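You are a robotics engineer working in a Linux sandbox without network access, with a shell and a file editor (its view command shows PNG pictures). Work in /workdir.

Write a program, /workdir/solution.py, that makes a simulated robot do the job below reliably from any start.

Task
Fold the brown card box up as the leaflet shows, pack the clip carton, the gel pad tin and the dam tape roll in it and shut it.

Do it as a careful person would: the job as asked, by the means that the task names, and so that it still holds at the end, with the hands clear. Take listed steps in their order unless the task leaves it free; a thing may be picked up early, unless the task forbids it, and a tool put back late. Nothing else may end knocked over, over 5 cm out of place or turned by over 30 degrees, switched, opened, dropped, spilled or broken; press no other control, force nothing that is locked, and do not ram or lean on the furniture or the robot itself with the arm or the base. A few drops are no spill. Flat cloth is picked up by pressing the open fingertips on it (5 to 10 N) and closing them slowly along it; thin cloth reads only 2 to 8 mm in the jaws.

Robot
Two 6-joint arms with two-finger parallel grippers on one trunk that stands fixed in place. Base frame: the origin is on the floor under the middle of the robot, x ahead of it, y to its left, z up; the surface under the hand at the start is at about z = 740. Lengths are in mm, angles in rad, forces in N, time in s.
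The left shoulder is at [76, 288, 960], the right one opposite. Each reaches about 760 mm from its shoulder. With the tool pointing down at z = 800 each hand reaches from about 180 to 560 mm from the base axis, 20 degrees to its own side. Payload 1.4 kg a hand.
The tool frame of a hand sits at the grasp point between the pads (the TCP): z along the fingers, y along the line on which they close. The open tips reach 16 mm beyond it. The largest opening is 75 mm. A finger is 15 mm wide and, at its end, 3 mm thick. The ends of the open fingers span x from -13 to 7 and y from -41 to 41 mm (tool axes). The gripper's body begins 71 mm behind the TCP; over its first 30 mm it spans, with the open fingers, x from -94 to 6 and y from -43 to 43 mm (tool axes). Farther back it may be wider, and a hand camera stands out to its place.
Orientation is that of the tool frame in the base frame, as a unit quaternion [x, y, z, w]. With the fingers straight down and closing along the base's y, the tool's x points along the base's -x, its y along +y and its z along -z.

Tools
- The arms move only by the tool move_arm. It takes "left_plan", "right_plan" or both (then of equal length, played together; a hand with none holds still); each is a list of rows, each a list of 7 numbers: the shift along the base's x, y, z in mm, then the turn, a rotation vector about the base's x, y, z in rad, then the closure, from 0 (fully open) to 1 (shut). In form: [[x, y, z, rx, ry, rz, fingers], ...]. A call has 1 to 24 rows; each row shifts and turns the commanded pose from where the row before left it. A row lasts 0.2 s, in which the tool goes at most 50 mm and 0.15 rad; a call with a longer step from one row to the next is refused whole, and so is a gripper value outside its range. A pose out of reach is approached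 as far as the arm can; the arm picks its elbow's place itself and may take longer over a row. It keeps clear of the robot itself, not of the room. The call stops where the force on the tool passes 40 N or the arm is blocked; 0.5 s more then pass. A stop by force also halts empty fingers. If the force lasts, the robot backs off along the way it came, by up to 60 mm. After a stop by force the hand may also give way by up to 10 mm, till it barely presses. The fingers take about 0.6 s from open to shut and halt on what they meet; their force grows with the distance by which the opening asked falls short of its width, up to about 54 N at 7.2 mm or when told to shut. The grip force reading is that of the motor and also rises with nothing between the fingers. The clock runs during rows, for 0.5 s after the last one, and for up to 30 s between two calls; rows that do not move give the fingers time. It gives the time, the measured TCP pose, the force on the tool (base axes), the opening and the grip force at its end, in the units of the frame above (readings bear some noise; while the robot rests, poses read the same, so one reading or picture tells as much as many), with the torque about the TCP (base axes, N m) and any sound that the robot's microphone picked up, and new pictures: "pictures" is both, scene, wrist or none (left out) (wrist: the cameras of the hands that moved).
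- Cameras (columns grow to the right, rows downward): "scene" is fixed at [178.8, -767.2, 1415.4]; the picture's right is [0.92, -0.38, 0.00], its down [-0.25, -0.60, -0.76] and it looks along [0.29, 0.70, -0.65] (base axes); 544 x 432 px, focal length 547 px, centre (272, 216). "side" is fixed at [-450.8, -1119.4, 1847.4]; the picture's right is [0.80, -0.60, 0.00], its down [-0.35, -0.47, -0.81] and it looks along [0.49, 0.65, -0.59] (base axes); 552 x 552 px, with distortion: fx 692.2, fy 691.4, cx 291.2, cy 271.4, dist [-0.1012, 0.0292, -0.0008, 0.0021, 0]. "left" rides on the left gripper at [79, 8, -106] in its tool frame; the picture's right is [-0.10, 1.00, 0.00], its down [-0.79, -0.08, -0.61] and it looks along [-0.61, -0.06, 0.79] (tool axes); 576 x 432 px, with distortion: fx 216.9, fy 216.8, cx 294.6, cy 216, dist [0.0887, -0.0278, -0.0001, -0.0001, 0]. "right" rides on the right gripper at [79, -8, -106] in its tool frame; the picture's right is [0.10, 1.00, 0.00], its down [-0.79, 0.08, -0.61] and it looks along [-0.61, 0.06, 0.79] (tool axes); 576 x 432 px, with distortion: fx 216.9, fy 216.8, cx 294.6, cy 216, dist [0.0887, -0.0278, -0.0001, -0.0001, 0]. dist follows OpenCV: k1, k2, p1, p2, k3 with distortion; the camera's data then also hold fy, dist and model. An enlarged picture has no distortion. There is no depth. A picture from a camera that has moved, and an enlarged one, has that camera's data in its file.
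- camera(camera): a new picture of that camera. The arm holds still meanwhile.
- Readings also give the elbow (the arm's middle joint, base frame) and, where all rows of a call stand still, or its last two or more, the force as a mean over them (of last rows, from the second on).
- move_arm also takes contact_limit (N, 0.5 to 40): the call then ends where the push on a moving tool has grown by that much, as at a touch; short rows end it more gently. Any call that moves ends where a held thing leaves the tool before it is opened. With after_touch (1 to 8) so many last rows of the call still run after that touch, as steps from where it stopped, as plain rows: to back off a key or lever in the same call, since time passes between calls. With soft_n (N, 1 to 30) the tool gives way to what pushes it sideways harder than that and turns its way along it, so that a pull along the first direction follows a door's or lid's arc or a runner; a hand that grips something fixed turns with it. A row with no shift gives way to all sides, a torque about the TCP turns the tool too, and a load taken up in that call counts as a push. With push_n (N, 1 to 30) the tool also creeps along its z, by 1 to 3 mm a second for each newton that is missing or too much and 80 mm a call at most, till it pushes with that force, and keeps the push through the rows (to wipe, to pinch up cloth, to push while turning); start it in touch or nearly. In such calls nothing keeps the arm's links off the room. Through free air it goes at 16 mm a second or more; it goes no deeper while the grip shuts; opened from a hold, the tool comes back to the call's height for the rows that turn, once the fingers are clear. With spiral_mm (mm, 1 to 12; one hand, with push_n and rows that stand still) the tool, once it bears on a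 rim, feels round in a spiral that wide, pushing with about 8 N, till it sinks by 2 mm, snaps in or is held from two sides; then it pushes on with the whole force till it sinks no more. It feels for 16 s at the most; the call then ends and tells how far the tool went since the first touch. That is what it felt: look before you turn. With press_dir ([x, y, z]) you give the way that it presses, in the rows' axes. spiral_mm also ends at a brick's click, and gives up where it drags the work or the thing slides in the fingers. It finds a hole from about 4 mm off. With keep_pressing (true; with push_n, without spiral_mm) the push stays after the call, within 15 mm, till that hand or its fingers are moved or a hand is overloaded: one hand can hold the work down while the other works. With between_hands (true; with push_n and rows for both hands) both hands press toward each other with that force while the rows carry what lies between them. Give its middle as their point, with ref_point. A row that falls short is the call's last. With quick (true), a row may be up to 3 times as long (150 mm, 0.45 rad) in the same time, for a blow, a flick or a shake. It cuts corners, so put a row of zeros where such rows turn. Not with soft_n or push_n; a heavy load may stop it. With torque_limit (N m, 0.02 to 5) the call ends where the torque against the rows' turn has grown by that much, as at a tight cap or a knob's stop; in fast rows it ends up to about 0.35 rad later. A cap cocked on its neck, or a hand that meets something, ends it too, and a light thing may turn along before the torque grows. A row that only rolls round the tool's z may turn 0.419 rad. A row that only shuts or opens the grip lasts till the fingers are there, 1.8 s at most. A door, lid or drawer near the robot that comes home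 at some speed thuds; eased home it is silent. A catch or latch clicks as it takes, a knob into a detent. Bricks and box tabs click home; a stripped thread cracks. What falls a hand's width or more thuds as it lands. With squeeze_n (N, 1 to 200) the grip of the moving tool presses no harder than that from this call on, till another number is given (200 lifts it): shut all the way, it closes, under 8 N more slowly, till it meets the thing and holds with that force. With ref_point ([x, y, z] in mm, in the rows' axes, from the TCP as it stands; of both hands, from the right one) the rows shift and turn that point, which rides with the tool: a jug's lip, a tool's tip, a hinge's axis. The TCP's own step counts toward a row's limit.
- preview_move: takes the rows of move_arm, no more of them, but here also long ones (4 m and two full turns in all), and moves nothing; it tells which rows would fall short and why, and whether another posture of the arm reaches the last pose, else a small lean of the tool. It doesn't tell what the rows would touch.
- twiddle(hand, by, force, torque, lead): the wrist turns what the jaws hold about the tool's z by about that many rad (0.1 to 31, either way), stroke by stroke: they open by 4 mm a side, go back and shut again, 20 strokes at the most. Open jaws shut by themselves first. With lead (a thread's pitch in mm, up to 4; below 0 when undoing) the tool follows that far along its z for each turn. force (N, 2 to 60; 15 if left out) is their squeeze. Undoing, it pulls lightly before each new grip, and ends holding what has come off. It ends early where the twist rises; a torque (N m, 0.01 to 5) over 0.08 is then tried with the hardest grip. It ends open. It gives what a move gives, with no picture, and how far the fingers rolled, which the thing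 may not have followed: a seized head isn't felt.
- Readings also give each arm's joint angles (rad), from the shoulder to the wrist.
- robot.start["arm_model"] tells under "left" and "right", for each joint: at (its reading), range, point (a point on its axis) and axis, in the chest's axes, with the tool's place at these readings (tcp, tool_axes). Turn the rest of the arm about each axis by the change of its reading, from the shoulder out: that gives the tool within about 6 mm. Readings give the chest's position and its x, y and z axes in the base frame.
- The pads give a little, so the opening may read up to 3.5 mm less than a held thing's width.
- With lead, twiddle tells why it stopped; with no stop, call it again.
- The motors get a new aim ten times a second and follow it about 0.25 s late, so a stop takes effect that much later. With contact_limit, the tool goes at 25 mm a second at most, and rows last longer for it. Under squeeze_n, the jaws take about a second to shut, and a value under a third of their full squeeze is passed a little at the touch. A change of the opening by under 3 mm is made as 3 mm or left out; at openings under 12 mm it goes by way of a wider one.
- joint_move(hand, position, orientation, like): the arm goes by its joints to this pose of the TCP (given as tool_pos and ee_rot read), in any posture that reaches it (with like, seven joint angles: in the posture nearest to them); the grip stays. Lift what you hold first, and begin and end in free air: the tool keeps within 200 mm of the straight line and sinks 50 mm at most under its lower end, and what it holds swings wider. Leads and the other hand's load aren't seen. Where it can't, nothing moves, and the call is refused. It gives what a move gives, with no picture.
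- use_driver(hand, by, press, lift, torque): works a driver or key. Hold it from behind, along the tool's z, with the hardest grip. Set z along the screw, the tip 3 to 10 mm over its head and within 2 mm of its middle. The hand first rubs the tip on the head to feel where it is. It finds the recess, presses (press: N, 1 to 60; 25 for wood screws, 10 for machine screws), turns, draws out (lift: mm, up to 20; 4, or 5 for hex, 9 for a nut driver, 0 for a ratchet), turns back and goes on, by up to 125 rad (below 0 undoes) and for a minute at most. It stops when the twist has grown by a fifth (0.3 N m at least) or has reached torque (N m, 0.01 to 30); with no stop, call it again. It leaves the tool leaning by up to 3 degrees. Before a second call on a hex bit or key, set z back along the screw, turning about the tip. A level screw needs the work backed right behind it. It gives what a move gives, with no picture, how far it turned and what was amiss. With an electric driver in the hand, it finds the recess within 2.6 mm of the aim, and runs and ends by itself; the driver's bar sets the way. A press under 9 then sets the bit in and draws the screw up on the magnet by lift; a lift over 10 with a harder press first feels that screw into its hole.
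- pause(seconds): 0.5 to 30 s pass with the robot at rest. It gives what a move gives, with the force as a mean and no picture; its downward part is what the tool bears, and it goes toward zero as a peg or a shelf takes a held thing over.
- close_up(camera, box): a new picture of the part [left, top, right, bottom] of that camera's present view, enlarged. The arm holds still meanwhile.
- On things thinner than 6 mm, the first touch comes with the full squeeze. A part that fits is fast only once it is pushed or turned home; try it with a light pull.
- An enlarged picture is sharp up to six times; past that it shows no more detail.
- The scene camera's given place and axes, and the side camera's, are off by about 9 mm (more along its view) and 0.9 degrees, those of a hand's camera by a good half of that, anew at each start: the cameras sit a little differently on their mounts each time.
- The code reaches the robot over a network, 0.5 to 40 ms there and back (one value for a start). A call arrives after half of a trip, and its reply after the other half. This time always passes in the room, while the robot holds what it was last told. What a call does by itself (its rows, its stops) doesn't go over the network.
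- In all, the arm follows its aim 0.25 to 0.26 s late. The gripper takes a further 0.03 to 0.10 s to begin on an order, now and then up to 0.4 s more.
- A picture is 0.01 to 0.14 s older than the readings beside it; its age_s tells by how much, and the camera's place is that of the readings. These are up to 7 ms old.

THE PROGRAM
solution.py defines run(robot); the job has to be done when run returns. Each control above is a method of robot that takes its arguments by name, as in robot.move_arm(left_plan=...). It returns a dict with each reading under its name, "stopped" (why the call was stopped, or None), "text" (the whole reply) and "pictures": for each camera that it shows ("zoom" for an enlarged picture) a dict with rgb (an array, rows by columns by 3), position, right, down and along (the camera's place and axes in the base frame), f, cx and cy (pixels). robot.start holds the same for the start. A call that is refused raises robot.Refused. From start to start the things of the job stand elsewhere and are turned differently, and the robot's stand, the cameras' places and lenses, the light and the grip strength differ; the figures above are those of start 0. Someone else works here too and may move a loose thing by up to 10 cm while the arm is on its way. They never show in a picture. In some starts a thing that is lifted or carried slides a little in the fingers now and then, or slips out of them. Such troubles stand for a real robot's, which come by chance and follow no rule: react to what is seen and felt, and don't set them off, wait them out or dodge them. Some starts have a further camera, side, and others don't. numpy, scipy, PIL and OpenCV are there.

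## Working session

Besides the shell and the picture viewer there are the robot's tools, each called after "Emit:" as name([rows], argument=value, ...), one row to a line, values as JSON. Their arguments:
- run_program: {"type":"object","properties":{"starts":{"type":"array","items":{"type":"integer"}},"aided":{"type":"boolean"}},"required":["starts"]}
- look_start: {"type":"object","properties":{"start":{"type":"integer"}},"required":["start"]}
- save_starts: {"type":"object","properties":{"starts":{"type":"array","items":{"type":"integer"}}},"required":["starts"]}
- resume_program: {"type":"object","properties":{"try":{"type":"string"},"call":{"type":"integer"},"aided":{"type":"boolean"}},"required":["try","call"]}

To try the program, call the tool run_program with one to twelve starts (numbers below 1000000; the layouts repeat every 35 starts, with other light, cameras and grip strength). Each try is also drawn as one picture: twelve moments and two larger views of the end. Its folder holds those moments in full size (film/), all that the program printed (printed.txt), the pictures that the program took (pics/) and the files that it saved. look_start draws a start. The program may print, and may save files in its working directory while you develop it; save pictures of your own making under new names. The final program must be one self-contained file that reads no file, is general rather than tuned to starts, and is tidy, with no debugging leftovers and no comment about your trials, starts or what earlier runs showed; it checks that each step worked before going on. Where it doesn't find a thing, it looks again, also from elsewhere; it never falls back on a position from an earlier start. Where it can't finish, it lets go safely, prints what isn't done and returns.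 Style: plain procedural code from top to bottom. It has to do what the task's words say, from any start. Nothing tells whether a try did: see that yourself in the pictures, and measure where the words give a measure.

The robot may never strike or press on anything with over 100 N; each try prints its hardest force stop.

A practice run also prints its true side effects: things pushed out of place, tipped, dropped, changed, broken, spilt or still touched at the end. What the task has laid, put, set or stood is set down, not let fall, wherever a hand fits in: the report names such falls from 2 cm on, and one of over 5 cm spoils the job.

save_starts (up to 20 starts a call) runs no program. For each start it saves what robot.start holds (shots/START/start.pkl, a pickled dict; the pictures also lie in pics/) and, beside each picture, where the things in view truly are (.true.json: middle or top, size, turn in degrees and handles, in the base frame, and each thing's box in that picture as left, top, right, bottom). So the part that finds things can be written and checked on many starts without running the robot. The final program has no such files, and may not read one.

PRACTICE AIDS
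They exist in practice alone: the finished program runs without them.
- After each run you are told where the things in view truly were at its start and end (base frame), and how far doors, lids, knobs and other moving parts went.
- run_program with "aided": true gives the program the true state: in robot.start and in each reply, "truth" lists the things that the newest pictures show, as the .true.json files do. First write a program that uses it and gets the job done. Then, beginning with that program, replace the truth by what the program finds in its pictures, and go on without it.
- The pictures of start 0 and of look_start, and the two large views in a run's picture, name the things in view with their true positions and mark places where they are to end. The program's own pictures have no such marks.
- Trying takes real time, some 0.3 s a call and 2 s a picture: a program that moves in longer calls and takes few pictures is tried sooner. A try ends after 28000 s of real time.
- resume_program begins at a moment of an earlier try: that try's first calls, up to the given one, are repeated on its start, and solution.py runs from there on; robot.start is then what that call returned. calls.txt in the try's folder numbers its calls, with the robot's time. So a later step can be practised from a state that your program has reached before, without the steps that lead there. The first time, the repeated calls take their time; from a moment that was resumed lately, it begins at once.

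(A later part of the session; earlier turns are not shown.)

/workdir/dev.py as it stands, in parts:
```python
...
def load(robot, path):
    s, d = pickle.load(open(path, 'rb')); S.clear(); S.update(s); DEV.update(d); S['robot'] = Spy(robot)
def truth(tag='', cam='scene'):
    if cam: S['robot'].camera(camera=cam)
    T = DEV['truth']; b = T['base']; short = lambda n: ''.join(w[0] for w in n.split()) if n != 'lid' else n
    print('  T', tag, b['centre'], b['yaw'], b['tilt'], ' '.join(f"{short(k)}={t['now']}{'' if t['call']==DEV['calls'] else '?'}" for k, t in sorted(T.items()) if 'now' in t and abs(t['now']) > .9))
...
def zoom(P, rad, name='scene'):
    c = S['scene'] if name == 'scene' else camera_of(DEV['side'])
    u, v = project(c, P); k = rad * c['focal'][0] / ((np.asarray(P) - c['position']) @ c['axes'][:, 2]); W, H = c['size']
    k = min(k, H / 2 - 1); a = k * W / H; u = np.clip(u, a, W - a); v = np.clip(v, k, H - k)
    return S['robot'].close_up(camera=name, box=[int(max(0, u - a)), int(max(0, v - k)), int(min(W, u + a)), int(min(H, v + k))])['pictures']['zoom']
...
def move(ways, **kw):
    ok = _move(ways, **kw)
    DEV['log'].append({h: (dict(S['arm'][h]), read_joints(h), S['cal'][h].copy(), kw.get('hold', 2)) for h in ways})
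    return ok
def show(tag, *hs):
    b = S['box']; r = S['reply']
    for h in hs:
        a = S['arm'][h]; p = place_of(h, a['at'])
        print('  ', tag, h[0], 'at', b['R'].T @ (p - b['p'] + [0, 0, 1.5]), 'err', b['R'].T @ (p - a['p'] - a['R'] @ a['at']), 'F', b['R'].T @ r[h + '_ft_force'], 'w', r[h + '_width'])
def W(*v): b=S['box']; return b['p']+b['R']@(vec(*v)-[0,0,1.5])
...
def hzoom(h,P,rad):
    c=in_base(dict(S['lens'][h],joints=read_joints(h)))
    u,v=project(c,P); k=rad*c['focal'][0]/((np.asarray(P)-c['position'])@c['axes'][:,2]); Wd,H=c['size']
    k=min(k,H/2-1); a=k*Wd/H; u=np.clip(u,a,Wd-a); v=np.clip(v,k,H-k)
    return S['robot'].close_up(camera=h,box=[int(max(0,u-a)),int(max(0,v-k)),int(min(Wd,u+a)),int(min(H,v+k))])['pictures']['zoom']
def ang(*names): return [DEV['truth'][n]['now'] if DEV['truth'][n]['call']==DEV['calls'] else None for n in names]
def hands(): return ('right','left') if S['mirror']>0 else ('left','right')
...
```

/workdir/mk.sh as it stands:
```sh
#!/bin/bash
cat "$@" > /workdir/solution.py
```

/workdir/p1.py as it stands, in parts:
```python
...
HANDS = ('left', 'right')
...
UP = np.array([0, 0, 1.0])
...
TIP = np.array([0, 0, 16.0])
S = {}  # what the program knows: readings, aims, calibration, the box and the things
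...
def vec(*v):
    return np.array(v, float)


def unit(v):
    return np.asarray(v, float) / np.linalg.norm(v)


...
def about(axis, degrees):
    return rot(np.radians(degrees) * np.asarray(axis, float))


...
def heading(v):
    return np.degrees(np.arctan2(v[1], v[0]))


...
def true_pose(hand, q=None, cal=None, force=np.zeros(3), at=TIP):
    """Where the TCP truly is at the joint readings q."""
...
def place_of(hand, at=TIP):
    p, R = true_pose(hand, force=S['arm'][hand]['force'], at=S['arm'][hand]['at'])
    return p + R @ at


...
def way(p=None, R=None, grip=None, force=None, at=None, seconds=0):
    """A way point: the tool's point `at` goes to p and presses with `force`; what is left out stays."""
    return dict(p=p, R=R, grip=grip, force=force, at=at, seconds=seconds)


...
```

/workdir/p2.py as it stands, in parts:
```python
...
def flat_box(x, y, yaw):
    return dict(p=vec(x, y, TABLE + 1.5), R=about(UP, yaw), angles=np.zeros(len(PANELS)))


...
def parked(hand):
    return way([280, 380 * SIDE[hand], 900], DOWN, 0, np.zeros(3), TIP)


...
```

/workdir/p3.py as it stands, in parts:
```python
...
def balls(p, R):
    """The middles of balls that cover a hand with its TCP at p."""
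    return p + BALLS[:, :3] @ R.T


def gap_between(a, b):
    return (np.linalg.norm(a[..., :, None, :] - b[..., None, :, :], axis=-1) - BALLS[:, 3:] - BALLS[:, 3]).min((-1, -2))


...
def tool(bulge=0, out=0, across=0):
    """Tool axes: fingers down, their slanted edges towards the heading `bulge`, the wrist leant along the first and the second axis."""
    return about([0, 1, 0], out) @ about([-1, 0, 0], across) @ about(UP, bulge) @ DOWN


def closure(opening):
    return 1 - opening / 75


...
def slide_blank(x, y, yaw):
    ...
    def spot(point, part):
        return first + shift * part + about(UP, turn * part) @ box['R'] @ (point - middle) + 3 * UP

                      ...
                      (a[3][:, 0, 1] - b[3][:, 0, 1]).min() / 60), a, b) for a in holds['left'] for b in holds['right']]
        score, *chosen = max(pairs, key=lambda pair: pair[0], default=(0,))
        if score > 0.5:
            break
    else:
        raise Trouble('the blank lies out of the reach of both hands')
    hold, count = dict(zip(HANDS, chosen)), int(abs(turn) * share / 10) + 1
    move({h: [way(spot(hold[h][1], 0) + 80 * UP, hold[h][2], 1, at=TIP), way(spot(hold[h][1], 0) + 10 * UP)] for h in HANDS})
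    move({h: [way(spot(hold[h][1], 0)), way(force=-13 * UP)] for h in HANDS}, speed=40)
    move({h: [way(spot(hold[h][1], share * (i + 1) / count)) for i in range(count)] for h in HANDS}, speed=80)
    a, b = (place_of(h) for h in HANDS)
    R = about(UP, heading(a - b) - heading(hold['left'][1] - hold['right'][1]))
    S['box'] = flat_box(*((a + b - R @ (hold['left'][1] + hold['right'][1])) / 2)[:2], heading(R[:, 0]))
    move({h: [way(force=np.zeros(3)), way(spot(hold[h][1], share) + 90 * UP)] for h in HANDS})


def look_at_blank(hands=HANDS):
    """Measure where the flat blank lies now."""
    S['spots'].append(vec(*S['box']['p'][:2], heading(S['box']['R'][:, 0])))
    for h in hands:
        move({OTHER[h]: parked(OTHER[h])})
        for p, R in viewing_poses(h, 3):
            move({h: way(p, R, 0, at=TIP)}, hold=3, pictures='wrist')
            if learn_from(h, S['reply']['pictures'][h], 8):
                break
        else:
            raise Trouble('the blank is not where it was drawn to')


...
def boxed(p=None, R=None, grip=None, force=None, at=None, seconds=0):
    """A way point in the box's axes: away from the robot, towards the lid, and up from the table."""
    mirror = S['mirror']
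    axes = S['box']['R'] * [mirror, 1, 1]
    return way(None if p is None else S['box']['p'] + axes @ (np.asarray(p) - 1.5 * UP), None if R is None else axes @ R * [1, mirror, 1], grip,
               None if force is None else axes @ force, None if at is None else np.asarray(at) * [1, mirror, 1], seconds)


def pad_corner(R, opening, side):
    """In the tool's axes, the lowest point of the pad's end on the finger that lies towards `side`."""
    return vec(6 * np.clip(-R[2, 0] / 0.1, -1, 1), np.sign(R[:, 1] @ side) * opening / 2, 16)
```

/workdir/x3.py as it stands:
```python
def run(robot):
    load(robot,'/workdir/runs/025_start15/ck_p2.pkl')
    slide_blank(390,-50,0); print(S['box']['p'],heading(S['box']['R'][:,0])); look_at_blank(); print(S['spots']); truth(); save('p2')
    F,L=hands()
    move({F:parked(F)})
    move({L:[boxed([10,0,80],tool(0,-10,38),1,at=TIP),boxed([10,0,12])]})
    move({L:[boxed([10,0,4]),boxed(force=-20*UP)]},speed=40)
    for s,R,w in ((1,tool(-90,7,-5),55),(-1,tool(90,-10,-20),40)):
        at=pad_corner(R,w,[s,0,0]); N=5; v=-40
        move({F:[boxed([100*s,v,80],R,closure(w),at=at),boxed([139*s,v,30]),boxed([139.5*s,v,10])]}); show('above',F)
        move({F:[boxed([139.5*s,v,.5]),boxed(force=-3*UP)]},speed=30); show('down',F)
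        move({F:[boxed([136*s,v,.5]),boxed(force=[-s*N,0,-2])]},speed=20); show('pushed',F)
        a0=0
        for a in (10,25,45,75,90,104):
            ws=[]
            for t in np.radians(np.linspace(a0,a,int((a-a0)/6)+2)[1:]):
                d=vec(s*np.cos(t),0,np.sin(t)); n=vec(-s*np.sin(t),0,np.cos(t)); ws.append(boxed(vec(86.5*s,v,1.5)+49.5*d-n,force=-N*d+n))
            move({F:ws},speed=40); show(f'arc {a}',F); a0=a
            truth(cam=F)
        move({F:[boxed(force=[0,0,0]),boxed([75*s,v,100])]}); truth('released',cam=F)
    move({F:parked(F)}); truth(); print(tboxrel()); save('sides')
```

Emit:
resume_program(try="runs/025_start15", call=24, aided=true)

```text
start 15: the program crashed; ended at 133 s after 12 calls; force stops 0; side effects: kit box is still touched; picture: runs/026_start15/film.png
truly, at the start (base frame, mm): brown card box middle [396.0, 35.0, 741.0], turned -13.0 degrees; clip carton middle [259.0, -199.0, 750.0], turned -35.0 degrees; brown card box inside top [396.0, 37.0, 743.0], turned -13.0 degrees; gel pad tin middle [375.0, -267.0, 749.0], turned 139.0 degrees; dam tape roll middle [257.0, 340.0, 749.0], turned -87.0 degrees; brown card box left back ear middle [309.0, 151.0, 741.0], turned to 0.0 degrees (shut 90.0, open 0.0); brown card box back wall middle [417.0, 127.0, 741.0], turned to -0.0 degrees (shut 90.0, open 0.0); brown card box left lid wing middle [340.0, 239.0, 741.0], turned to 0.0 degrees (shut 90.0, open 0.0); brown card box lid middle [437.0, 213.0, 741.0], turned to -0.0 degrees (shut 90.0, open 0.0); brown card box left side middle [287.0, 61.0, 741.0], turned to -0.0 degrees (shut 90.0, open 0.0); brown card box lid flap middle [456.0, 295.0, 741.0], turned to 0.0 degrees (shut 90.0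, open 0.0); brown card box right back ear middle [525.0, 101.0, 741.0], turned to 0.0 degrees (shut 90.0, open 0.0); brown card box right lid wing middle [536.0, 193.0, 741.0], turned to 0.0 degrees (shut 90.0, open 0.0); brown card box inner wall middle [362.0, -110.0, 741.0], turned to 0.0 degrees (shut 90.0, open 0.0); brown card box wall top middle [368.0, -83.0, 741.0], turned to -0.0 degrees (shut 90.0, open 0.0); brown card box right side middle [504.0, 10.0, 741.0], turned to -0.0 degrees (shut 90.0, open 0.0)
truly, at the end (base frame, mm): brown card box middle [390.0, -25.0, 741.0], turned -6.0 degrees; clip carton middle [259.0, -199.0, 750.0], turned -35.0 degrees; brown card box inside top [390.0, -23.0, 743.0], turned -6.0 degrees; gel pad tin middle [317.0, -247.0, 749.0], turned 136.0 degrees; dam tape roll middle [257.0, 340.0, 749.0], turned -87.0 degrees; brown card box back wall middle [400.0, 68.0, 741.0], turned to 0.1 degrees (shut 90.0, open 0.0); brown card box front wall middle [379.0, -118.0, 742.0], turned to 0.2 degrees (shut 90.0, open 0.0); brown card box right side middle [500.0, -37.0, 742.0], turned to 0.3 degrees (shut 90.0, open 0.0); brown card box left side middle [279.0, -13.0, 742.0], turned to 0.1 degrees (shut 90.0, open 0.0); brown card box wall top middle [377.0, -146.0, 742.0], turned to -0.1 degrees (shut 90.0, open 0.0); brown card box right back ear middle [510.0, 56.0, 742.0], turned to 0.2 degrees (shut 90.0, open 0.0); brown card box left back ear middle [289.0, 79.0, 742.0], turned to 0.2 degrees (shut 90.0, open 0.0); brown card box right front ear middle [490.0, -131.0, 742.0], turned to 0.2 degrees (shut 90.0, open 0.0); brown card box left front ear middle [269.0, -108.0, 742.0], turned to -0.0 degrees (shut 90.0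, open 0.0); brown card box inner wall middle [374.0, -173.0, 742.0], turned to 0.1 degrees (shut 90.0, open 0.0); brown card box lid middle [409.0, 156.0, 742.0], turned to -0.0 degrees (shut 90.0, open 0.0)
truly, parts that move: brown card box left back ear turns from 90 (shut) to 0 (open) degrees: 0 at the start, 0 to 0.2 on the way, 0.2 at the end; brown card box back wall turns from 90 (shut) to 0 (open) degrees: -0 at the start, -0 to 0.2 on the way, 0.1 at the end; brown card box left lid wing turns from 90 (shut) to 0 (open) degrees: 0 at the start, 0 to 0 on the way, 0 at the end; brown card box lid turns from 90 (shut) to 0 (open) degrees: -0 at the start, -0.2 to -0 on the way, -0 at the end; brown card box left side turns from 90 (shut) to 0 (open) degrees: -0 at the start, -0 to 0.1 on the way, 0.1 at the end; brown card box lid flap turns from 90 (shut) to 0 (open) degrees: 0 at the start, 0 to 0 on the way, 0 at the end; brown card box right back ear turns from 90 (shut) to 0 (open) degrees: 0 at the start, 0 to 0.2 on the way, 0.2 at the end; brown card box right lid wing turns from 90 (shut) to 0 (open) degrees: 0 at the start, 0 to 0 on the way, 0 at the end
[398.2 -21.9 741.5] -7.0806841206748885
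[array([403.9,  34. , -13.3]), array([400.4, -11.5,  -7.9]), array([398.4, -26.1,  -6.2])]
  T  [390.0, -25.0, 742.0] -6.0 0 
CHECKPOINT p2 call 33 t 122.7
Traceback (most recent call last):
  File "solution.py", line 764, in run
    move({F:[boxed([100*s,v,80],R,closure(w),at=at),boxed([139*s,v,30]),boxed([139.5*s,v,10])]}); show('above',F)
    ~~~~^^^^^^^^^^^^^^^^^^^^^^^^^^^^^^^^^^^^^^^^^^^^^^^^^^^^^^^^^^^^^^^^^^^^^^^^^^^^^^^^^^^^^^^^
  File "solution.py", line 734, in move
    ok = _move(ways, **kw)
  File "solution.py", line 218, in move
    plan = {h: aims(h, path) for h, path in sample(ways, speed, turn).items()}
               ~~~~^^^^^^^^^
  File "solution.py", line 206, in aims
    raise Trouble(f'the {hand} hand does not reach {np.round(state["p"])}')
<run_path>.Trouble: the right hand does not reach [469. -70. 840.]
```

```bash
cd /workdir; python - <<'E'
s=open('p3.py').read()
old=s[s.index("    move({h: [way(spot(hold[h][1], share * (i + 1) / count))"):s.index("def look_at_blank")]
new='''    pull = {h: 5 * unit(spot(hold[h][1], share) - spot(hold[h][1], 0.9 * share)) - 10 * UP for h in HANDS}
    move({h: [way(spot(hold[h][1], share * (i + 1) / count), force=pull[h]) for i in range(count)] for h in HANDS}, speed=80)
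    for _ in range(3):
        miss = {h: (spot(hold[h][1], share) - place_of(h)) * [1, 1, 0] for h in HANDS}
        print('miss', miss)
        if max(map(np.linalg.norm, miss.values())) < 4:
            break
        move({h: way(force=S['arm'][h]['force'] + np.clip(0.3 * miss[h], -3, 3)) for h in HANDS})
    a, b = (place_of(h) for h in HANDS)
    R = about(UP, heading(a - b) - heading(hold['left'][1] - hold['right'][1]))
    S['box'] = flat_box(*((a + b - R @ (hold['left'][1] + hold['right'][1])) / 2)[:2], heading(R[:, 0]))
    move({h: [way(force=np.zeros(3)), way(spot(hold[h][1], share) + 90 * UP)] for h in HANDS})


'''
s=s.replace(old,new).replace("way(force=-13 * UP)","way(force=-10 * UP)")
open('p3.py','w').write(s)
s=open('x3.py').read()
s=s.replace("025_start15","026_start15").replace("(1,tool(-90,7,-5),55)","(1,tool(90,7,-20),55)")
open('x3.py','w').write(s)
E
./mk.sh p1.py p2.py p3.py dev.py x3.py
```

```text
(no output)
```

Emit:
resume_program(try="runs/026_start15", call=33, aided=true)

```text
start 15: the program ran to its end; ended at 203 s after 51 calls; force stops 0; side effects: kit box is still touched; picture: runs/027_start15/film.png
truly, at the start (base frame, mm): brown card box middle [396.0, 35.0, 741.0], turned -13.0 degrees; clip carton middle [259.0, -199.0, 750.0], turned -35.0 degrees; brown card box inside top [396.0, 37.0, 743.0], turned -13.0 degrees; gel pad tin middle [375.0, -267.0, 749.0], turned 139.0 degrees; dam tape roll middle [257.0, 340.0, 749.0], turned -87.0 degrees; brown card box left back ear middle [309.0, 151.0, 741.0], turned to 0.0 degrees (shut 90.0, open 0.0); brown card box back wall middle [417.0, 127.0, 741.0], turned to -0.0 degrees (shut 90.0, open 0.0); brown card box left lid wing middle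 [340.0, 239.0, 741.0], turned to 0.0 degrees (shut 90.0, open 0.0); brown card box lid middle [437.0, 213.0, 741.0], turned to -0.0 degrees (shut 90.0, open 0.0); brown card box left side middle [287.0, 61.0, 741.0], turned to -0.0 degrees (shut 90.0, open 0.0); brown card box lid flap middle [456.0, 295.0, 741.0], turned to 0.0 degrees (shut 90.0, open 0.0); brown card box right back ear middle [525.0, 101.0, 741.0], turned to 0.0 degrees (shut 90.0, open 0.0); brown card box right lid wing middle [536.0, 193.0, 741.0], turned to 0.0 degrees (shut 90.0, open 0.0); brown card box inner wall middle [362.0, -110.0, 741.0], turned to 0.0 degrees (shut 90.0, open 0.0); brown card box wall top middle [368.0, -83.0, 741.0], turned to -0.0 degrees (shut 90.0, open 0.0); brown card box right side middle [504.0, 10.0, 741.0], turned to -0.0 degrees (shut 90.0, open 0.0)
truly, at the end (base frame, mm): brown card box middle [386.0, -48.0, 741.0], turned 0.0 degrees; clip carton middle [258.0, -201.0, 750.0], turned -39.0 degrees; brown card box inside top [386.0, -46.0, 743.0], turned 0.0 degrees; gel pad tin middle [317.0, -247.0, 749.0], turned 136.0 degrees; dam tape roll middle [257.0, 340.0, 749.0], turned -87.0 degrees; brown card box back wall middle [386.0, 46.0, 741.0], turned to 0.1 degrees (shut 90.0, open 0.0); brown card box front wall middle [386.0, -142.0, 742.0], turned to 0.3 degrees (shut 90.0, open 0.0); brown card box right side middle [497.0, -48.0, 741.0], turned to 0.1 degrees (shut 90.0, open 0.0); brown card box left side middle [275.0, -48.0, 741.0], turned to 0.0 degrees (shut 90.0, open 0.0); brown card box right back ear middle [496.0, 45.0, 742.0], turned to 0.3 degrees (shut 90.0, open 0.0); brown card box wall top middle [386.0, -170.0, 742.0],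 turned to -0.2 degrees (shut 90.0, open 0.0); brown card box left back ear middle [275.0, 45.0, 742.0], turned to 0.2 degrees (shut 90.0, open 0.0); brown card box right front ear middle [497.0, -143.0, 742.0], turned to 0.2 degrees (shut 90.0, open 0.0); brown card box left front ear middle [275.0, -143.0, 742.0], turned to -0.0 degrees (shut 90.0, open 0.0); brown card box inner wall middle [386.0, -197.0, 742.0], turned to 0.2 degrees (shut 90.0, open 0.0); brown card box lid middle [385.0, 134.0, 742.0], turned to -0.1 degrees (shut 90.0, open 0.0)
truly, parts that move: brown card box left back ear turns from 90 (shut) to 0 (open) degrees: 0 at the start, 0 to 0.2 on the way, 0.2 at the end; brown card box back wall turns from 90 (shut) to 0 (open) degrees: -0 at the start, -0 to 0.1 on the way, 0.1 at the end; brown card box left lid wing turns from 90 (shut) to 0 (open) degrees: 0 at the start, 0 to 0 on the way, 0 at the end; brown card box lid turns from 90 (shut) to 0 (open) degrees: -0 at the start, -0.1 to -0 on the way, -0.1 at the end; brown card box left side turns from 90 (shut) to 0 (open) degrees: -0 at the start, -0 to 7.9 on the way, 0 at the end; brown card box lid flap turns from 90 (shut) to 0 (open) degrees: 0 at the start, 0 to 0 on the way, 0 at the end; brown card box right back ear turns from 90 (shut) to 0 (open) degrees: 0 at the start, 0 to 0.3 on the way, 0.3 at the end; brown card box right lid wing turns from 90 (shut) to 0 (open) degrees: 0 at the start, 0 to 0 on the way, 0 at the end
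0. ])}
miss {'left': array([-1.2, -3.7, -0. ]), 'right': array([-1.1,  4.7, -0. ])}
miss {'left': array([ 1. , -0.7, -0. ]), 'right': array([-2. ,  5.5, -0. ])}
[390.4 -52.4 741.5] -0.08598935595412627
[array([403.1,  34.7, -13.3]), array([399.9, -10.5,  -7.9]), array([397.8, -25.1,  -6.2]), array([393.5, -47.7,   0.1])]
  T  [386.0, -48.0, 742.0] 0.0 0 
CHECKPOINT p2 call 45 t 152.6
   above r at [136.5 -40.1  12.1] err [-3.  -0.1  2.1] F [-3.7 -1.2  2.8] w 54.0
   down r at [137.2 -34.2   7.2] err [-2.3  5.8  6.7] F [-3.4 -1.4  7.9] w 54.0
   pushed r at [122.9 -37.1   3.6] err [-13.1   2.9   3.1] F [ 7.7 -0.3  4.1] w 54.0
   arc 10 r at [ 91.5 -39.4   6.1] err [-43.9   0.6  -3. ] F [-4.2 -2.8 -1.3] w 54.0
  T  [386.0, -48.0, 741.0] 0.0 0 
   arc 25 r at [ 84.  -42.6   4.7] err [-47.8  -2.6 -16.9] F [10.   2.8 -1.3] w 54.0
  T  [386.0, -48.0, 741.0] 0.0 0 
   arc 45 r at [ 77.2 -44.   13.8] err [-45.  -4. -22.] F [ 8.5  2.  -2.3] w 54.0
  T  [386.0, -48.0, 741.0] 0.0 0 
   arc 75 r at [ 70.4 -43.9  25.6] err [-29.8  -3.9 -23.4] F [ 8.4  2.7 -0.9] w 54.0
  T  [386.0, -48.0, 741.0] 0.0 0 
   arc 90 r at [ 67.1 -44.9  27.9] err [-20.4  -4.9 -23.1] F [ 7.8  2.  -2.3] w 54.0
  T  [386.0, -48.0, 741.0] 0.0 0 
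   arc 104 r at [ 65.7 -44.8  29.6] err [ -9.8  -4.8 -20.1] F [ 7.8  2.1 -1.7] w 54.0
  T  [386.0, -48.0, 741.0] 0.0 0 
  T released [386.0, -48.0, 741.0] 0.0 0 
   above r at [-140.9  -43.     8.2] err [-1.4 -3.  -1.8] F [ 1.5 -1.3  2.7] w 40.2
   down r at [-142.1  -43.5    0.3] err [-2.6 -3.5 -0.2] F [ 1.2 -0.6  9.3] w 40.0
   pushed r at [-133.8  -43.1    0.9] err [ 2.2 -3.1  0.4] F [-8.3 -3.4  3.5] w 40.6
   arc 10 r at [-133.4  -42.9    8. ] err [ 2.  -2.9 -1.1] F [-6.3 -1.2 -6.2] w 40.6
  T  [386.0, -48.0, 741.0] 0.0 0 ls=7.9
   arc 25 r at [-101.2  -26.6   33.2] err [30.6 13.4 11.7] F [-1.   0.2 -3.5] w 40.2
  T  [386.0, -48.0, 741.0] 0.0 0 
   arc 45 r at [-97.5 -34.7  41.1] err [24.7  5.3  5.3] F [-2.2  0.5 -3.8] w 40.2
  T  [386.0, -48.0, 741.0] 0.0 0 
   arc 75 r at [-92.2 -43.1  46. ] err [ 8.  -3.1 -3. ] F [-5.  -1.7 -0.3] w 40.2
  T  [386.0, -48.0, 741.0] 0.0 0 
   arc 90 r at [-91.2 -47.   43.5] err [-3.7 -7.  -7.5] F [-4.7 -2.5  0.3] w 40.2
  T  [386.0, -48.0, 741.0] 0.0 0 
   arc 104 r at [-89.  -49.5  39.4] err [-13.5  -9.5 -10.3] F [-4.6 -2.8  0.9] w 40.2
  T  [386.0, -48.0, 741.0] 0.0 0 
  T released [386.0, -48.0, 741.0] 0.0 0 
  T  [386.0, -48.0, 741.0] 0.0 0 
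(array([-7.7, -0.3]), np.float64(-0.1))
CHECKPOINT sides call 84 t 203.3
```

```bash
cd /workdir; cat >> dev.py <<'E'
def hgap(): return round(float(gap_between(*[balls(*true_pose(h)) for h in HANDS])))
E
sed -i "s/'w', r\[h + '_width'\])/'w', r[h + '_width'], 'gap', hgap())/" dev.py
cat > x3.py <<'E'
def run(robot):
    load(robot,'/workdir/runs/027_start15/ck_p2.pkl')
    F,L=hands()
    move({F:parked(F)})
    move({L:[boxed([40,0,80],tool(0,5,40),1,at=TIP),boxed([40,0,12])]})
    move({L:[boxed([40,0,4]),boxed(force=-25*UP)]},speed=40)
    for s,R,w,N in ((-1,tool(90,-12,0),40,10),):
        at=pad_corner(R,w,[s,0,0]); v=-30
        move({F:[boxed([100*s,v,80],R,closure(w),at=at),boxed([141*s,v,30]),boxed([141*s,v,8])]}); show('above',F)
        move({F:[boxed([140*s,v,.5]),boxed(force=-3*UP)]},speed=30); show('down',F)
        move({F:[boxed([136*s,v,.5]),boxed(force=[-s*N,0,-2])]},speed=20); show('pushed',F)
        a0=0
        for a in (4,8,12,16,20,25,30,40,50,60):
            ws=[]
            for t in np.radians(np.linspace(a0,a,int((a-a0)/6)+2)[1:]):
                d=vec(s*np.cos(t),0,np.sin(t)); n=vec(-s*np.sin(t),0,np.cos(t)); ws.append(boxed(vec(86.5*s,v,1.5)+49.5*d-n,force=-N*d+n))
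            move({F:ws},speed=40,hold=3); show(f'arc {a}',F); a0=a
            truth(cam=F)
        move({F:[boxed(force=[0,0,0]),boxed([100*s,v,100])]}); truth('released',cam=F)
E
./mk.sh p1.py p2.py p3.py dev.py x3.py
```

```text
(no output)
```

Emit:
resume_program(try="runs/027_start15", call=45, aided=true)

```text
start 15: the program ran to its end; ended at 187 s after 28 calls; force stops 0; side effects: kit box is still touched; picture: runs/028_start15/film.png
truly, at the start (base frame, mm): brown card box middle [396.0, 35.0, 741.0], turned -13.0 degrees; clip carton middle [259.0, -199.0, 750.0], turned -35.0 degrees; brown card box inside top [396.0, 37.0, 743.0], turned -13.0 degrees; gel pad tin middle [375.0, -267.0, 749.0], turned 139.0 degrees; dam tape roll middle [257.0, 340.0, 749.0], turned -87.0 degrees; brown card box left back ear middle [309.0, 151.0, 741.0], turned to 0.0 degrees (shut 90.0, open 0.0); brown card box back wall middle [417.0, 127.0, 741.0], turned to -0.0 degrees (shut 90.0, open 0.0); brown card box left lid wing middle [340.0, 239.0, 741.0], turned to 0.0 degrees (shut 90.0, open 0.0); brown card box lid middle [437.0, 213.0, 741.0], turned to -0.0 degrees (shut 90.0, open 0.0); brown card box left side middle [287.0, 61.0, 741.0], turned to -0.0 degrees (shut 90.0, open 0.0); brown card box lid flap middle [456.0, 295.0, 741.0], turned to 0.0 degrees (shut 90.0, open 0.0); brown card box right back ear middle [525.0, 101.0, 741.0], turned to 0.0 degrees (shut 90.0, open 0.0); brown card box right lid wing middle [536.0, 193.0, 741.0], turned to 0.0 degrees (shut 90.0, open 0.0); brown card box inner wall middle [362.0, -110.0, 741.0], turned to 0.0 degrees (shut 90.0, open 0.0); brown card box wall top middle [368.0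, -83.0, 741.0], turned to -0.0 degrees (shut 90.0, open 0.0); brown card box right side middle [504.0, 10.0, 741.0], turned to -0.0 degrees (shut 90.0, open 0.0)
truly, at the end (base frame, mm): brown card box middle [388.0, -49.0, 741.0], turned 1.0 degrees; clip carton middle [258.0, -201.0, 750.0], turned -39.0 degrees; brown card box inside top [388.0, -47.0, 743.0], turned 1.0 degrees; dam tape roll middle [257.0, 340.0, 749.0], turned -87.0 degrees; brown card box right side middle [499.0, -48.0, 742.0], turned to 0.3 degrees (shut 90.0, open 0.0); brown card box back wall middle [387.0, 45.0, 741.0], turned to 0.1 degrees (shut 90.0, open 0.0); brown card box right back ear middle [498.0, 46.0, 742.0], turned to 0.3 degrees (shut 90.0, open 0.0); brown card box front wall middle [389.0, -143.0, 742.0], turned to 0.3 degrees (shut 90.0, open 0.0); brown card box left side middle [277.0, -50.0, 742.0], turned to 0.0 degrees (shut 90.0, open 0.0); brown card box right front ear middle [500.0, -143.0, 742.0], turned to 0.2 degrees (shut 90.0, open 0.0); brown card box wall top middle [389.0, -170.0, 742.0], turned to -0.2 degrees (shut 90.0, open 0.0); brown card box left front ear middle [278.0, -145.0, 742.0], turned to -0.0 degrees (shut 90.0, open 0.0); brown card box inner wall middle [390.0, -198.0, 742.0], turned to 0.2 degrees (shut 90.0, open 0.0); brown card box left back ear middle [276.0, 43.0, 742.0], turned to 0.2 degrees (shut 90.0, open 0.0); brown card box lid middle [386.0, 134.0, 742.0], turned to -0.1 degrees (shut 90.0, open 0.0); brown card box right lid wing middle [487.0, 138.0, 742.0], turned to 0.0 degrees (shut 90.0, open 0.0)
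truly, parts that move: brown card box left back ear turns from 90 (shut) to 0 (open) degrees: 0 at the start, 0 to 0.2 on the way, 0.2 at the end; brown card box back wall turns from 90 (shut) to 0 (open) degrees: -0 at the start, -0 to 0.1 on the way, 0.1 at the end; brown card box left lid wing turns from 90 (shut) to 0 (open) degrees: 0 at the start, 0 to 0 on the way, 0 at the end; brown card box lid turns from 90 (shut) to 0 (open) degrees: -0 at the start, -0.1 to -0 on the way, -0.1 at the end; brown card box left side turns from 90 (shut) to 0 (open) degrees: -0 at the start, -0 to 10.6 on the way, 0 at the end; brown card box lid flap turns from 90 (shut) to 0 (open) degrees: 0 at the start, 0 to 0 on the way, 0 at the end; brown card box right back ear turns from 90 (shut) to 0 (open) degrees: 0 at the start, 0 to 0.3 on the way, 0.3 at the end; brown card box right lid wing turns from 90 (shut) to 0 (open) degrees: 0 at the start, 0 to 0 on the way, 0 at the end
   above r at [-142.5  -31.2    7.4] err [-1.5 -1.2 -0.6] F [ 0.9 -0.2  2.6] w 40.0 gap 55
   down r at [-141.7  -32.     0.1] err [-1.7 -2.  -0.4] F [-0.5  0.4  7.5] w 39.8 gap 52
   pushed r at [-133.6  -30.4    0.4] err [ 2.4 -0.4 -0.1] F [-12.2  -4.4   2.8] w 40.8 gap 45
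   arc 4 r at [-132.6  -30.8    2.3] err [ 3.3 -0.8 -1.7] F [-9.8 -0.6 -4.2] w 40.8 gap 45
  T  [387.0, -48.0, 741.0] 0.0 0 ls=1.7
   arc 8 r at [-132.2  -30.9    5.1] err [ 3.5 -0.9 -2.3] F [-8.2 -0.9 -5. ] w 40.8 gap 47
  T  [387.0, -48.0, 741.0] 0.0 0 ls=5.3
   arc 12 r at [-131.8  -31.4    7.4] err [ 3.4 -1.4 -3.4] F [-9.  -1.2 -5.8] w 40.8 gap 47
  T  [387.0, -48.0, 741.0] 0.0 0 ls=7.9
   arc 16 r at [-130.8  -31.8    9.8] err [ 3.5 -1.8 -4.4] F [-8.4 -1.7 -5.8] w 40.8 gap 48
  T  [388.0, -49.0, 741.0] 1.0 0 ls=10.6
   arc 20 r at [-81.7 -11.1  34.5] err [51.7 18.9 17. ] F [ 0.   0.3 -1. ] w 40.0 gap 30
  T  [388.0, -49.0, 741.0] 1.0 0 
   arc 25 r at [-80.7 -11.6  34.9] err [51.  18.4 13.4] F [ 0.8  2.2 -2.2] w 40.0 gap 30
  T  [388.0, -49.0, 741.0] 1.0 0 
   arc 30 r at [-81.2 -13.7  35.1] err [48.6 16.3  9.7] F [-0.8  1.6 -3.2] w 40.0 gap 32
  T  [388.0, -49.0, 741.0] 1.0 0 
   arc 40 r at [-83.1 -14.9  37.9] err [41.9 15.1  5.4] F [-0.8  0.5 -3.4] w 40.0 gap 33
  T  [388.0, -49.0, 741.0] 1.0 0 
   arc 50 r at [-84.9 -17.1  40.2] err [34.1 12.9  1.5] F [-1.3 -0.3 -3.5] w 40.0 gap 35
  T  [388.0, -49.0, 741.0] 1.0 0 
   arc 60 r at [-85.8 -19.6  42. ] err [26.3 10.4 -1.8] F [-1.5 -0.7 -2.2] w 40.0 gap 36
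  T  [388.0, -49.0, 741.0] 1.0 0 
  T released [388.0, -49.0, 741.0] 1.0 0
```

```bash
cd /workdir; cat > x3.py <<'E'
def run(robot):
    load(robot,'/workdir/runs/027_start15/ck_p2.pkl')
    F,L=hands()
    move({F:parked(F)})
    move({L:[boxed([40,0,80],tool(0,5,40),1,at=TIP),boxed([40,0,12])]})
    move({L:[boxed([40,0,4]),boxed(force=-25*UP)]},speed=40)
    s=-1; v=-10
    for lean,w,N in ((12,40,7),(25,40,7),(4,75,7)):
        R=tool(90,-lean,0); print('TRIAL',lean,N)
        at=pad_corner(R,w,[s,0,0])
        move({F:[boxed([120*s,v,50],R,closure(w),[0,0,0],at=at),boxed([141*s,v,30]),boxed([141*s,v,8])]})
        move({F:[boxed([140*s,v,.5]),boxed(force=-3*UP)]},speed=30)
        move({F:[boxed([136*s,v,.5]),boxed(force=[-s*N,0,-2])]},speed=20); show('pushed',F)
        for a in (8,12,14,16,18,20,22,24,27,30,35,40):
            t=np.radians(a); d=vec(s*np.cos(t),0,np.sin(t)); n=vec(-s*np.sin(t),0,np.cos(t))
            move({F:boxed(vec(86.5*s,v,1.5)+49.5*d-n,force=-N*d+n,seconds=.4)},hold=2); show(f'arc {a}',F)
            if np.linalg.norm(place_of(F,S['arm'][F]['at'])-S['arm'][F]['p']-S['arm'][F]['R']@S['arm'][F]['at'])>20: break
            hzoom(F,place_of(F,S['arm'][F]['at']),15); print('      ',ang('left side'))
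        else: break
    move({F:[boxed(force=[0,0,0]),boxed([100*s,v,100])]}); truth('released',cam=F)
E
./mk.sh p1.py p2.py p3.py dev.py x3.py
```

```text
(no output)
```

Emit:
resume_program(try="runs/027_start15", call=45, aided=true)

```text
start 15: the program ran to its end; ended at 209 s after 49 calls; force stops 0; side effects: kit box is still touched; picture: runs/029_start15/film.png
truly, at the start (base frame, mm): brown card box middle [396.0, 35.0, 741.0], turned -13.0 degrees; clip carton middle [259.0, -199.0, 750.0], turned -35.0 degrees; brown card box inside top [396.0, 37.0, 743.0], turned -13.0 degrees; gel pad tin middle [375.0, -267.0, 749.0], turned 139.0 degrees; dam tape roll middle [257.0, 340.0, 749.0], turned -87.0 degrees; brown card box left back ear middle [309.0, 151.0, 741.0], turned to 0.0 degrees (shut 90.0, open 0.0); brown card box back wall middle [417.0, 127.0, 741.0], turned to -0.0 degrees (shut 90.0, open 0.0); brown card box left lid wing middle [340.0, 239.0, 741.0], turned to 0.0 degrees (shut 90.0, open 0.0); brown card box lid middle [437.0, 213.0, 741.0], turned to -0.0 degrees (shut 90.0, open 0.0); brown card box left side middle [287.0, 61.0, 741.0], turned to -0.0 degrees (shut 90.0, open 0.0); brown card box lid flap middle [456.0, 295.0, 741.0], turned to 0.0 degrees (shut 90.0, open 0.0); brown card box right back ear middle [525.0, 101.0, 741.0], turned to 0.0 degrees (shut 90.0, open 0.0); brown card box right lid wing middle [536.0, 193.0, 741.0], turned to 0.0 degrees (shut 90.0, open 0.0); brown card box inner wall middle [362.0, -110.0, 741.0], turned to 0.0 degrees (shut 90.0, open 0.0); brown card box wall top middle [368.0, -83.0, 741.0], turned to -0.0 degrees (shut 90.0, open 0.0); brown card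 box right side middle [504.0, 10.0, 741.0], turned to -0.0 degrees (shut 90.0, open 0.0)
truly, at the end (base frame, mm): brown card box middle [388.0, -48.0, 741.0], turned 0.0 degrees; clip carton middle [258.0, -201.0, 750.0], turned -39.0 degrees; brown card box inside top [388.0, -47.0, 743.0], turned 0.0 degrees; dam tape roll middle [257.0, 340.0, 749.0], turned -87.0 degrees; brown card box right side middle [499.0, -48.0, 742.0], turned to 0.3 degrees (shut 90.0, open 0.0); brown card box left side middle [276.0, -49.0, 741.0], turned to 0.0 degrees (shut 90.0, open 0.0); brown card box back wall middle [387.0, 45.0, 741.0], turned to 0.1 degrees (shut 90.0, open 0.0); brown card box right back ear middle [498.0, 45.0, 742.0], turned to 0.3 degrees (shut 90.0, open 0.0); brown card box front wall middle [388.0, -142.0, 742.0], turned to 0.3 degrees (shut 90.0, open 0.0); brown card box left front ear middle [277.0, -144.0, 742.0], turned to -0.0 degrees (shut 90.0, open 0.0); brown card box right front ear middle [499.0, -143.0, 742.0], turned to 0.2 degrees (shut 90.0, open 0.0); brown card box left back ear middle [276.0, 44.0, 742.0], turned to 0.2 degrees (shut 90.0, open 0.0); brown card box wall top middle [388.0, -170.0, 742.0], turned to -0.2 degrees (shut 90.0, open 0.0); brown card box inner wall middle [388.0, -198.0, 742.0], turned to 0.2 degrees (shut 90.0, open 0.0); brown card box lid middle [387.0, 134.0, 742.0], turned to -0.1 degrees (shut 90.0, open 0.0); brown card box right lid wing middle [487.0, 137.0, 742.0], turned to 0.0 degrees (shut 90.0, open 0.0)
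truly, parts that move: brown card box left back ear turns from 90 (shut) to 0 (open) degrees: 0 at the start, 0 to 0.2 on the way, 0.2 at the end; brown card box back wall turns from 90 (shut) to 0 (open) degrees: -0 at the start, -0 to 0.1 on the way, 0.1 at the end; brown card box left lid wing turns from 90 (shut) to 0 (open) degrees: 0 at the start, 0 to 0 on the way, 0 at the end; brown card box lid turns from 90 (shut) to 0 (open) degrees: -0 at the start, -0.1 to -0 on the way, -0.1 at the end; brown card box left side turns from 90 (shut) to 0 (open) degrees: -0 at the start, -0 to 12.9 on the way, 0 at the end; brown card box lid flap turns from 90 (shut) to 0 (open) degrees: 0 at the start, 0 to 0 on the way, 0 at the end; brown card box right back ear turns from 90 (shut) to 0 (open) degrees: 0 at the start, 0 to 0.3 on the way, 0.3 at the end; brown card box right lid wing turns from 90 (shut) to 0 (open) degrees: 0 at the start, 0 to 0 on the way, 0 at the end
TRIAL 12 7
   pushed r at [-133.6   -9.4    0.3] err [ 2.4  0.6 -0.2] F [-9.4 -4.4  2.9] w 40.4 gap 35
   arc 8 r at [-133.1   -9.2    5.1] err [ 2.5  0.8 -2.3] F [-7.7 -0.7 -4.8] w 40.6 gap 36
       [5.1]
   arc 12 r at [-132.9   -9.3    6.3] err [ 2.2  0.7 -4.6] F [-5.9 -0.1 -5.3] w 40.6 gap 37
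       [6.7]
   arc 14 r at [-132.8   -9.7    7.5] err [ 2.   0.3 -5. ] F [-6.9 -0.6 -6.5] w 40.6 gap 37
       [7.9]
   arc 16 r at [-132.5   -9.5    9.1] err [ 1.9  0.5 -5.1] F [-7.4 -1.  -5.3] w 40.6 gap 37
       [9.9]
   arc 18 r at [-132.    -9.4   10.3] err [ 1.8  0.6 -5.5] F [-6.2 -0.3 -4.8] w 40.6 gap 37
       [11.1]
   arc 20 r at [-132.    -9.6   10.8] err [ 1.3  0.4 -6.6] F [-6.7 -0.1 -5.7] w 40.6 gap 37
       [12.0]
   arc 22 r at [-131.8   -9.6   11.5] err [ 1.   0.4 -7.7] F [-6.8 -0.2 -5.7] w 40.6 gap 37
       [12.7]
   arc 24 r at [-97.4   0.7  29.8] err [34.8 10.7  9. ] F [-0.1 -0.1 -2.1] w 40.0 gap 27
TRIAL 25 7
   pushed r at [-133.    -9.6    0.5] err [ 3.   0.4 -0. ] F [-8.3 -3.6  3. ] w 40.4 gap 61
   arc 8 r at [-132.5   -9.3    6.7] err [ 3.2  0.7 -0.7] F [-5.8  0.3 -4.7] w 40.4 gap 63
       [6.6]
   arc 12 r at [-107.    -0.4   24.2] err [28.2  9.6 13.4] F [-0.6 -0.1 -2.6] w 40.0 gap 47
TRIAL 4 7
   pushed r at [-133.   -11.8   -0.3] err [ 3.  -1.8 -0.8] F [-10.5  -5.2   1.8] w 75.0 gap 7
   arc 8 r at [-132.5  -11.4    3.8] err [ 3.1 -1.4 -3.6] F [-6.5 -0.4 -5.6] w 75.0 gap 9
       [4.4]
   arc 12 r at [-132.2  -11.4    5. ] err [ 2.9 -1.4 -5.8] F [-7.  -1.4 -5.2] w 75.0 gap 10
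       [6.1]
   arc 14 r at [-132.2  -11.5    6.4] err [ 2.6 -1.5 -6.1] F [-8.  -0.7 -5.3] w 75.0 gap 10
       [7.1]
   arc 16 r at [-131.5  -11.5    8.4] err [ 2.8 -1.5 -5.7] F [-7.8 -1.6 -5. ] w 75.0 gap 11
       [9.8]
   arc 18 r at [-131.6  -11.3    9.3] err [ 2.3 -1.3 -6.5] F [-7.5 -1.4 -5.1] w 75.0 gap 11
       [10.5]
   arc 20 r at [-131.5  -11.2    9.6] err [ 1.9 -1.2 -7.8] F [-7.3 -0.7 -5.1] w 75.0 gap 11
       [10.9]
   arc 22 r at [-131.   -11.7   10.7] err [ 1.8 -1.7 -8.4] F [-7.2 -0.2 -6. ] w 75.0 gap 11
       [12.2]
   arc 24 r at [-130.6  -11.8   11.5] err [ 1.5 -1.8 -9.2] F [-7.7 -0.5 -5.8] w 75.0 gap 11
       [12.9]
   arc 27 r at [-102.2  -14.5   18.7] err [28.8 -4.5 -4.4] F [-1.  -1.3 -4.9] w 74.8 gap 7
   STOP 93 None ['right hand out of reach, approached as far as the arm can: row 4 (row 4: the arm would meet the other arm; short by 13.0 mm and 0.0 rad)']
  T released [388.0, -48.0, 741.0] 0.0 0
```

```bash
cd /workdir; python - <<'E'
import glob,cv2,numpy as np
fs=sorted(glob.glob('/workdir/runs/029_start15/pics/*zoom.png'))
fs=[fs[i] for i in (0,3,6,7,8,15)]
ims=[(255*(cv2.imread(f)/255.)**.6).astype(np.uint8) for f in fs]
cv2.imwrite('/workdir/pics/s.png',np.vstack([np.hstack(ims[i:i+3]) for i in (0,3)]))
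E
```

```text
(no output)
```

View /workdir/pics/s.png

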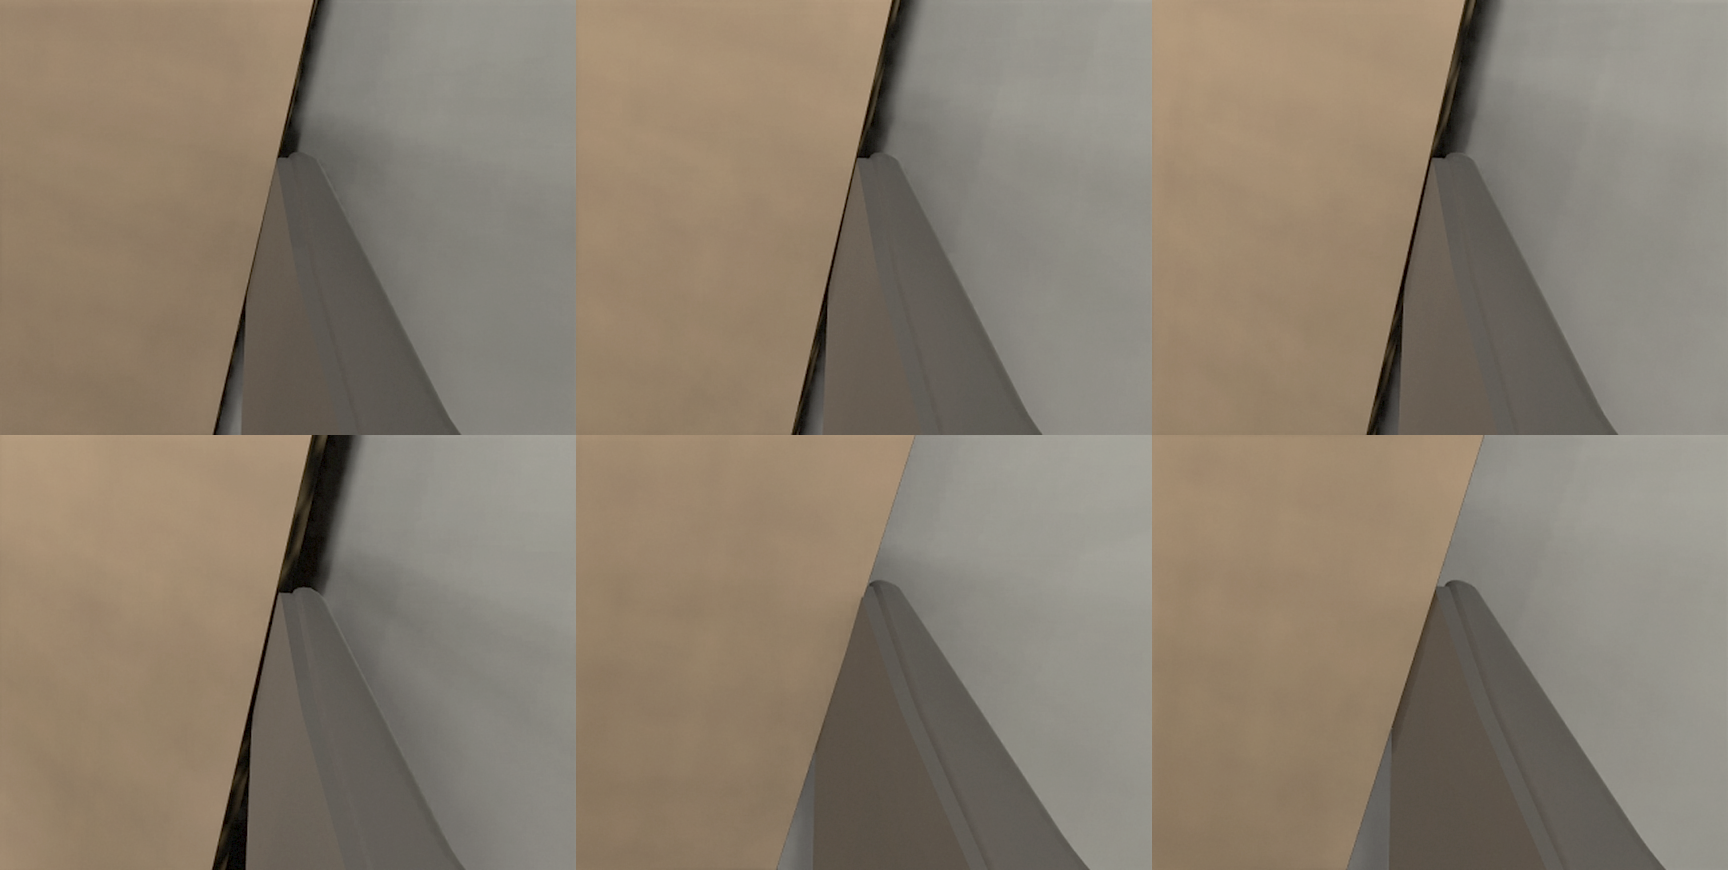

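```bash
cd /workdir; cat > x3.py <<'E'
def run(robot):
    load(robot,'/workdir/runs/027_start15/ck_p2.pkl')
    F,L=hands()
    move({F:parked(F)})
    move({L:[boxed([45,0,80],tool(0,10,40),1,at=TIP),boxed([45,0,12])]})
    move({L:[boxed([45,0,4]),boxed(force=-28*UP)]},speed=40)
    s=-1; v=-10
    for lean,w,N in ((8,50,14),(5,70,20)):
        R=tool(90,-lean,0); print('TRIAL',lean,N)
        at=pad_corner(R,w,[s,0,0])
        move({F:[boxed([120*s,v,50],R,closure(w),[0,0,0],at=at),boxed([141*s,v,30]),boxed([141*s,v,8])]})
        move({F:[boxed([140*s,v,.5]),boxed(force=-3*UP)]},speed=30)
        move({F:[boxed([136*s,v,.5]),boxed(force=[-s*N,0,-2])],L:[boxed(),boxed(force=[s*N*.6,0,-28])]},speed=20); show('pushed',F,L)
        for a in (6,10,14,18,22,26,30,35,40,50):
            t=np.radians(a); d=vec(s*np.cos(t),0,np.sin(t)); n=vec(-s*np.sin(t),0,np.cos(t))
            move({F:boxed(vec(86.5*s,v,1.5)+49.5*d-n,force=-N*d+n*min(4,a*.3),seconds=.4)},hold=3); show(f'arc {a}',F)
            if np.linalg.norm(place_of(F,S['arm'][F]['at'])-S['arm'][F]['p']-S['arm'][F]['R']@S['arm'][F]['at'])>20: break
            truth(cam=F)
        else: break
        move({F:boxed(force=[0,0,0]),L:boxed(force=-28*UP)})
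    move({F:[boxed(force=[0,0,0]),boxed([130*s,v,100])],L:boxed(force=-28*UP)}); truth('released',cam=F)
E
./mk.sh p1.py p2.py p3.py dev.py x3.py
```

```text
(no output)
```

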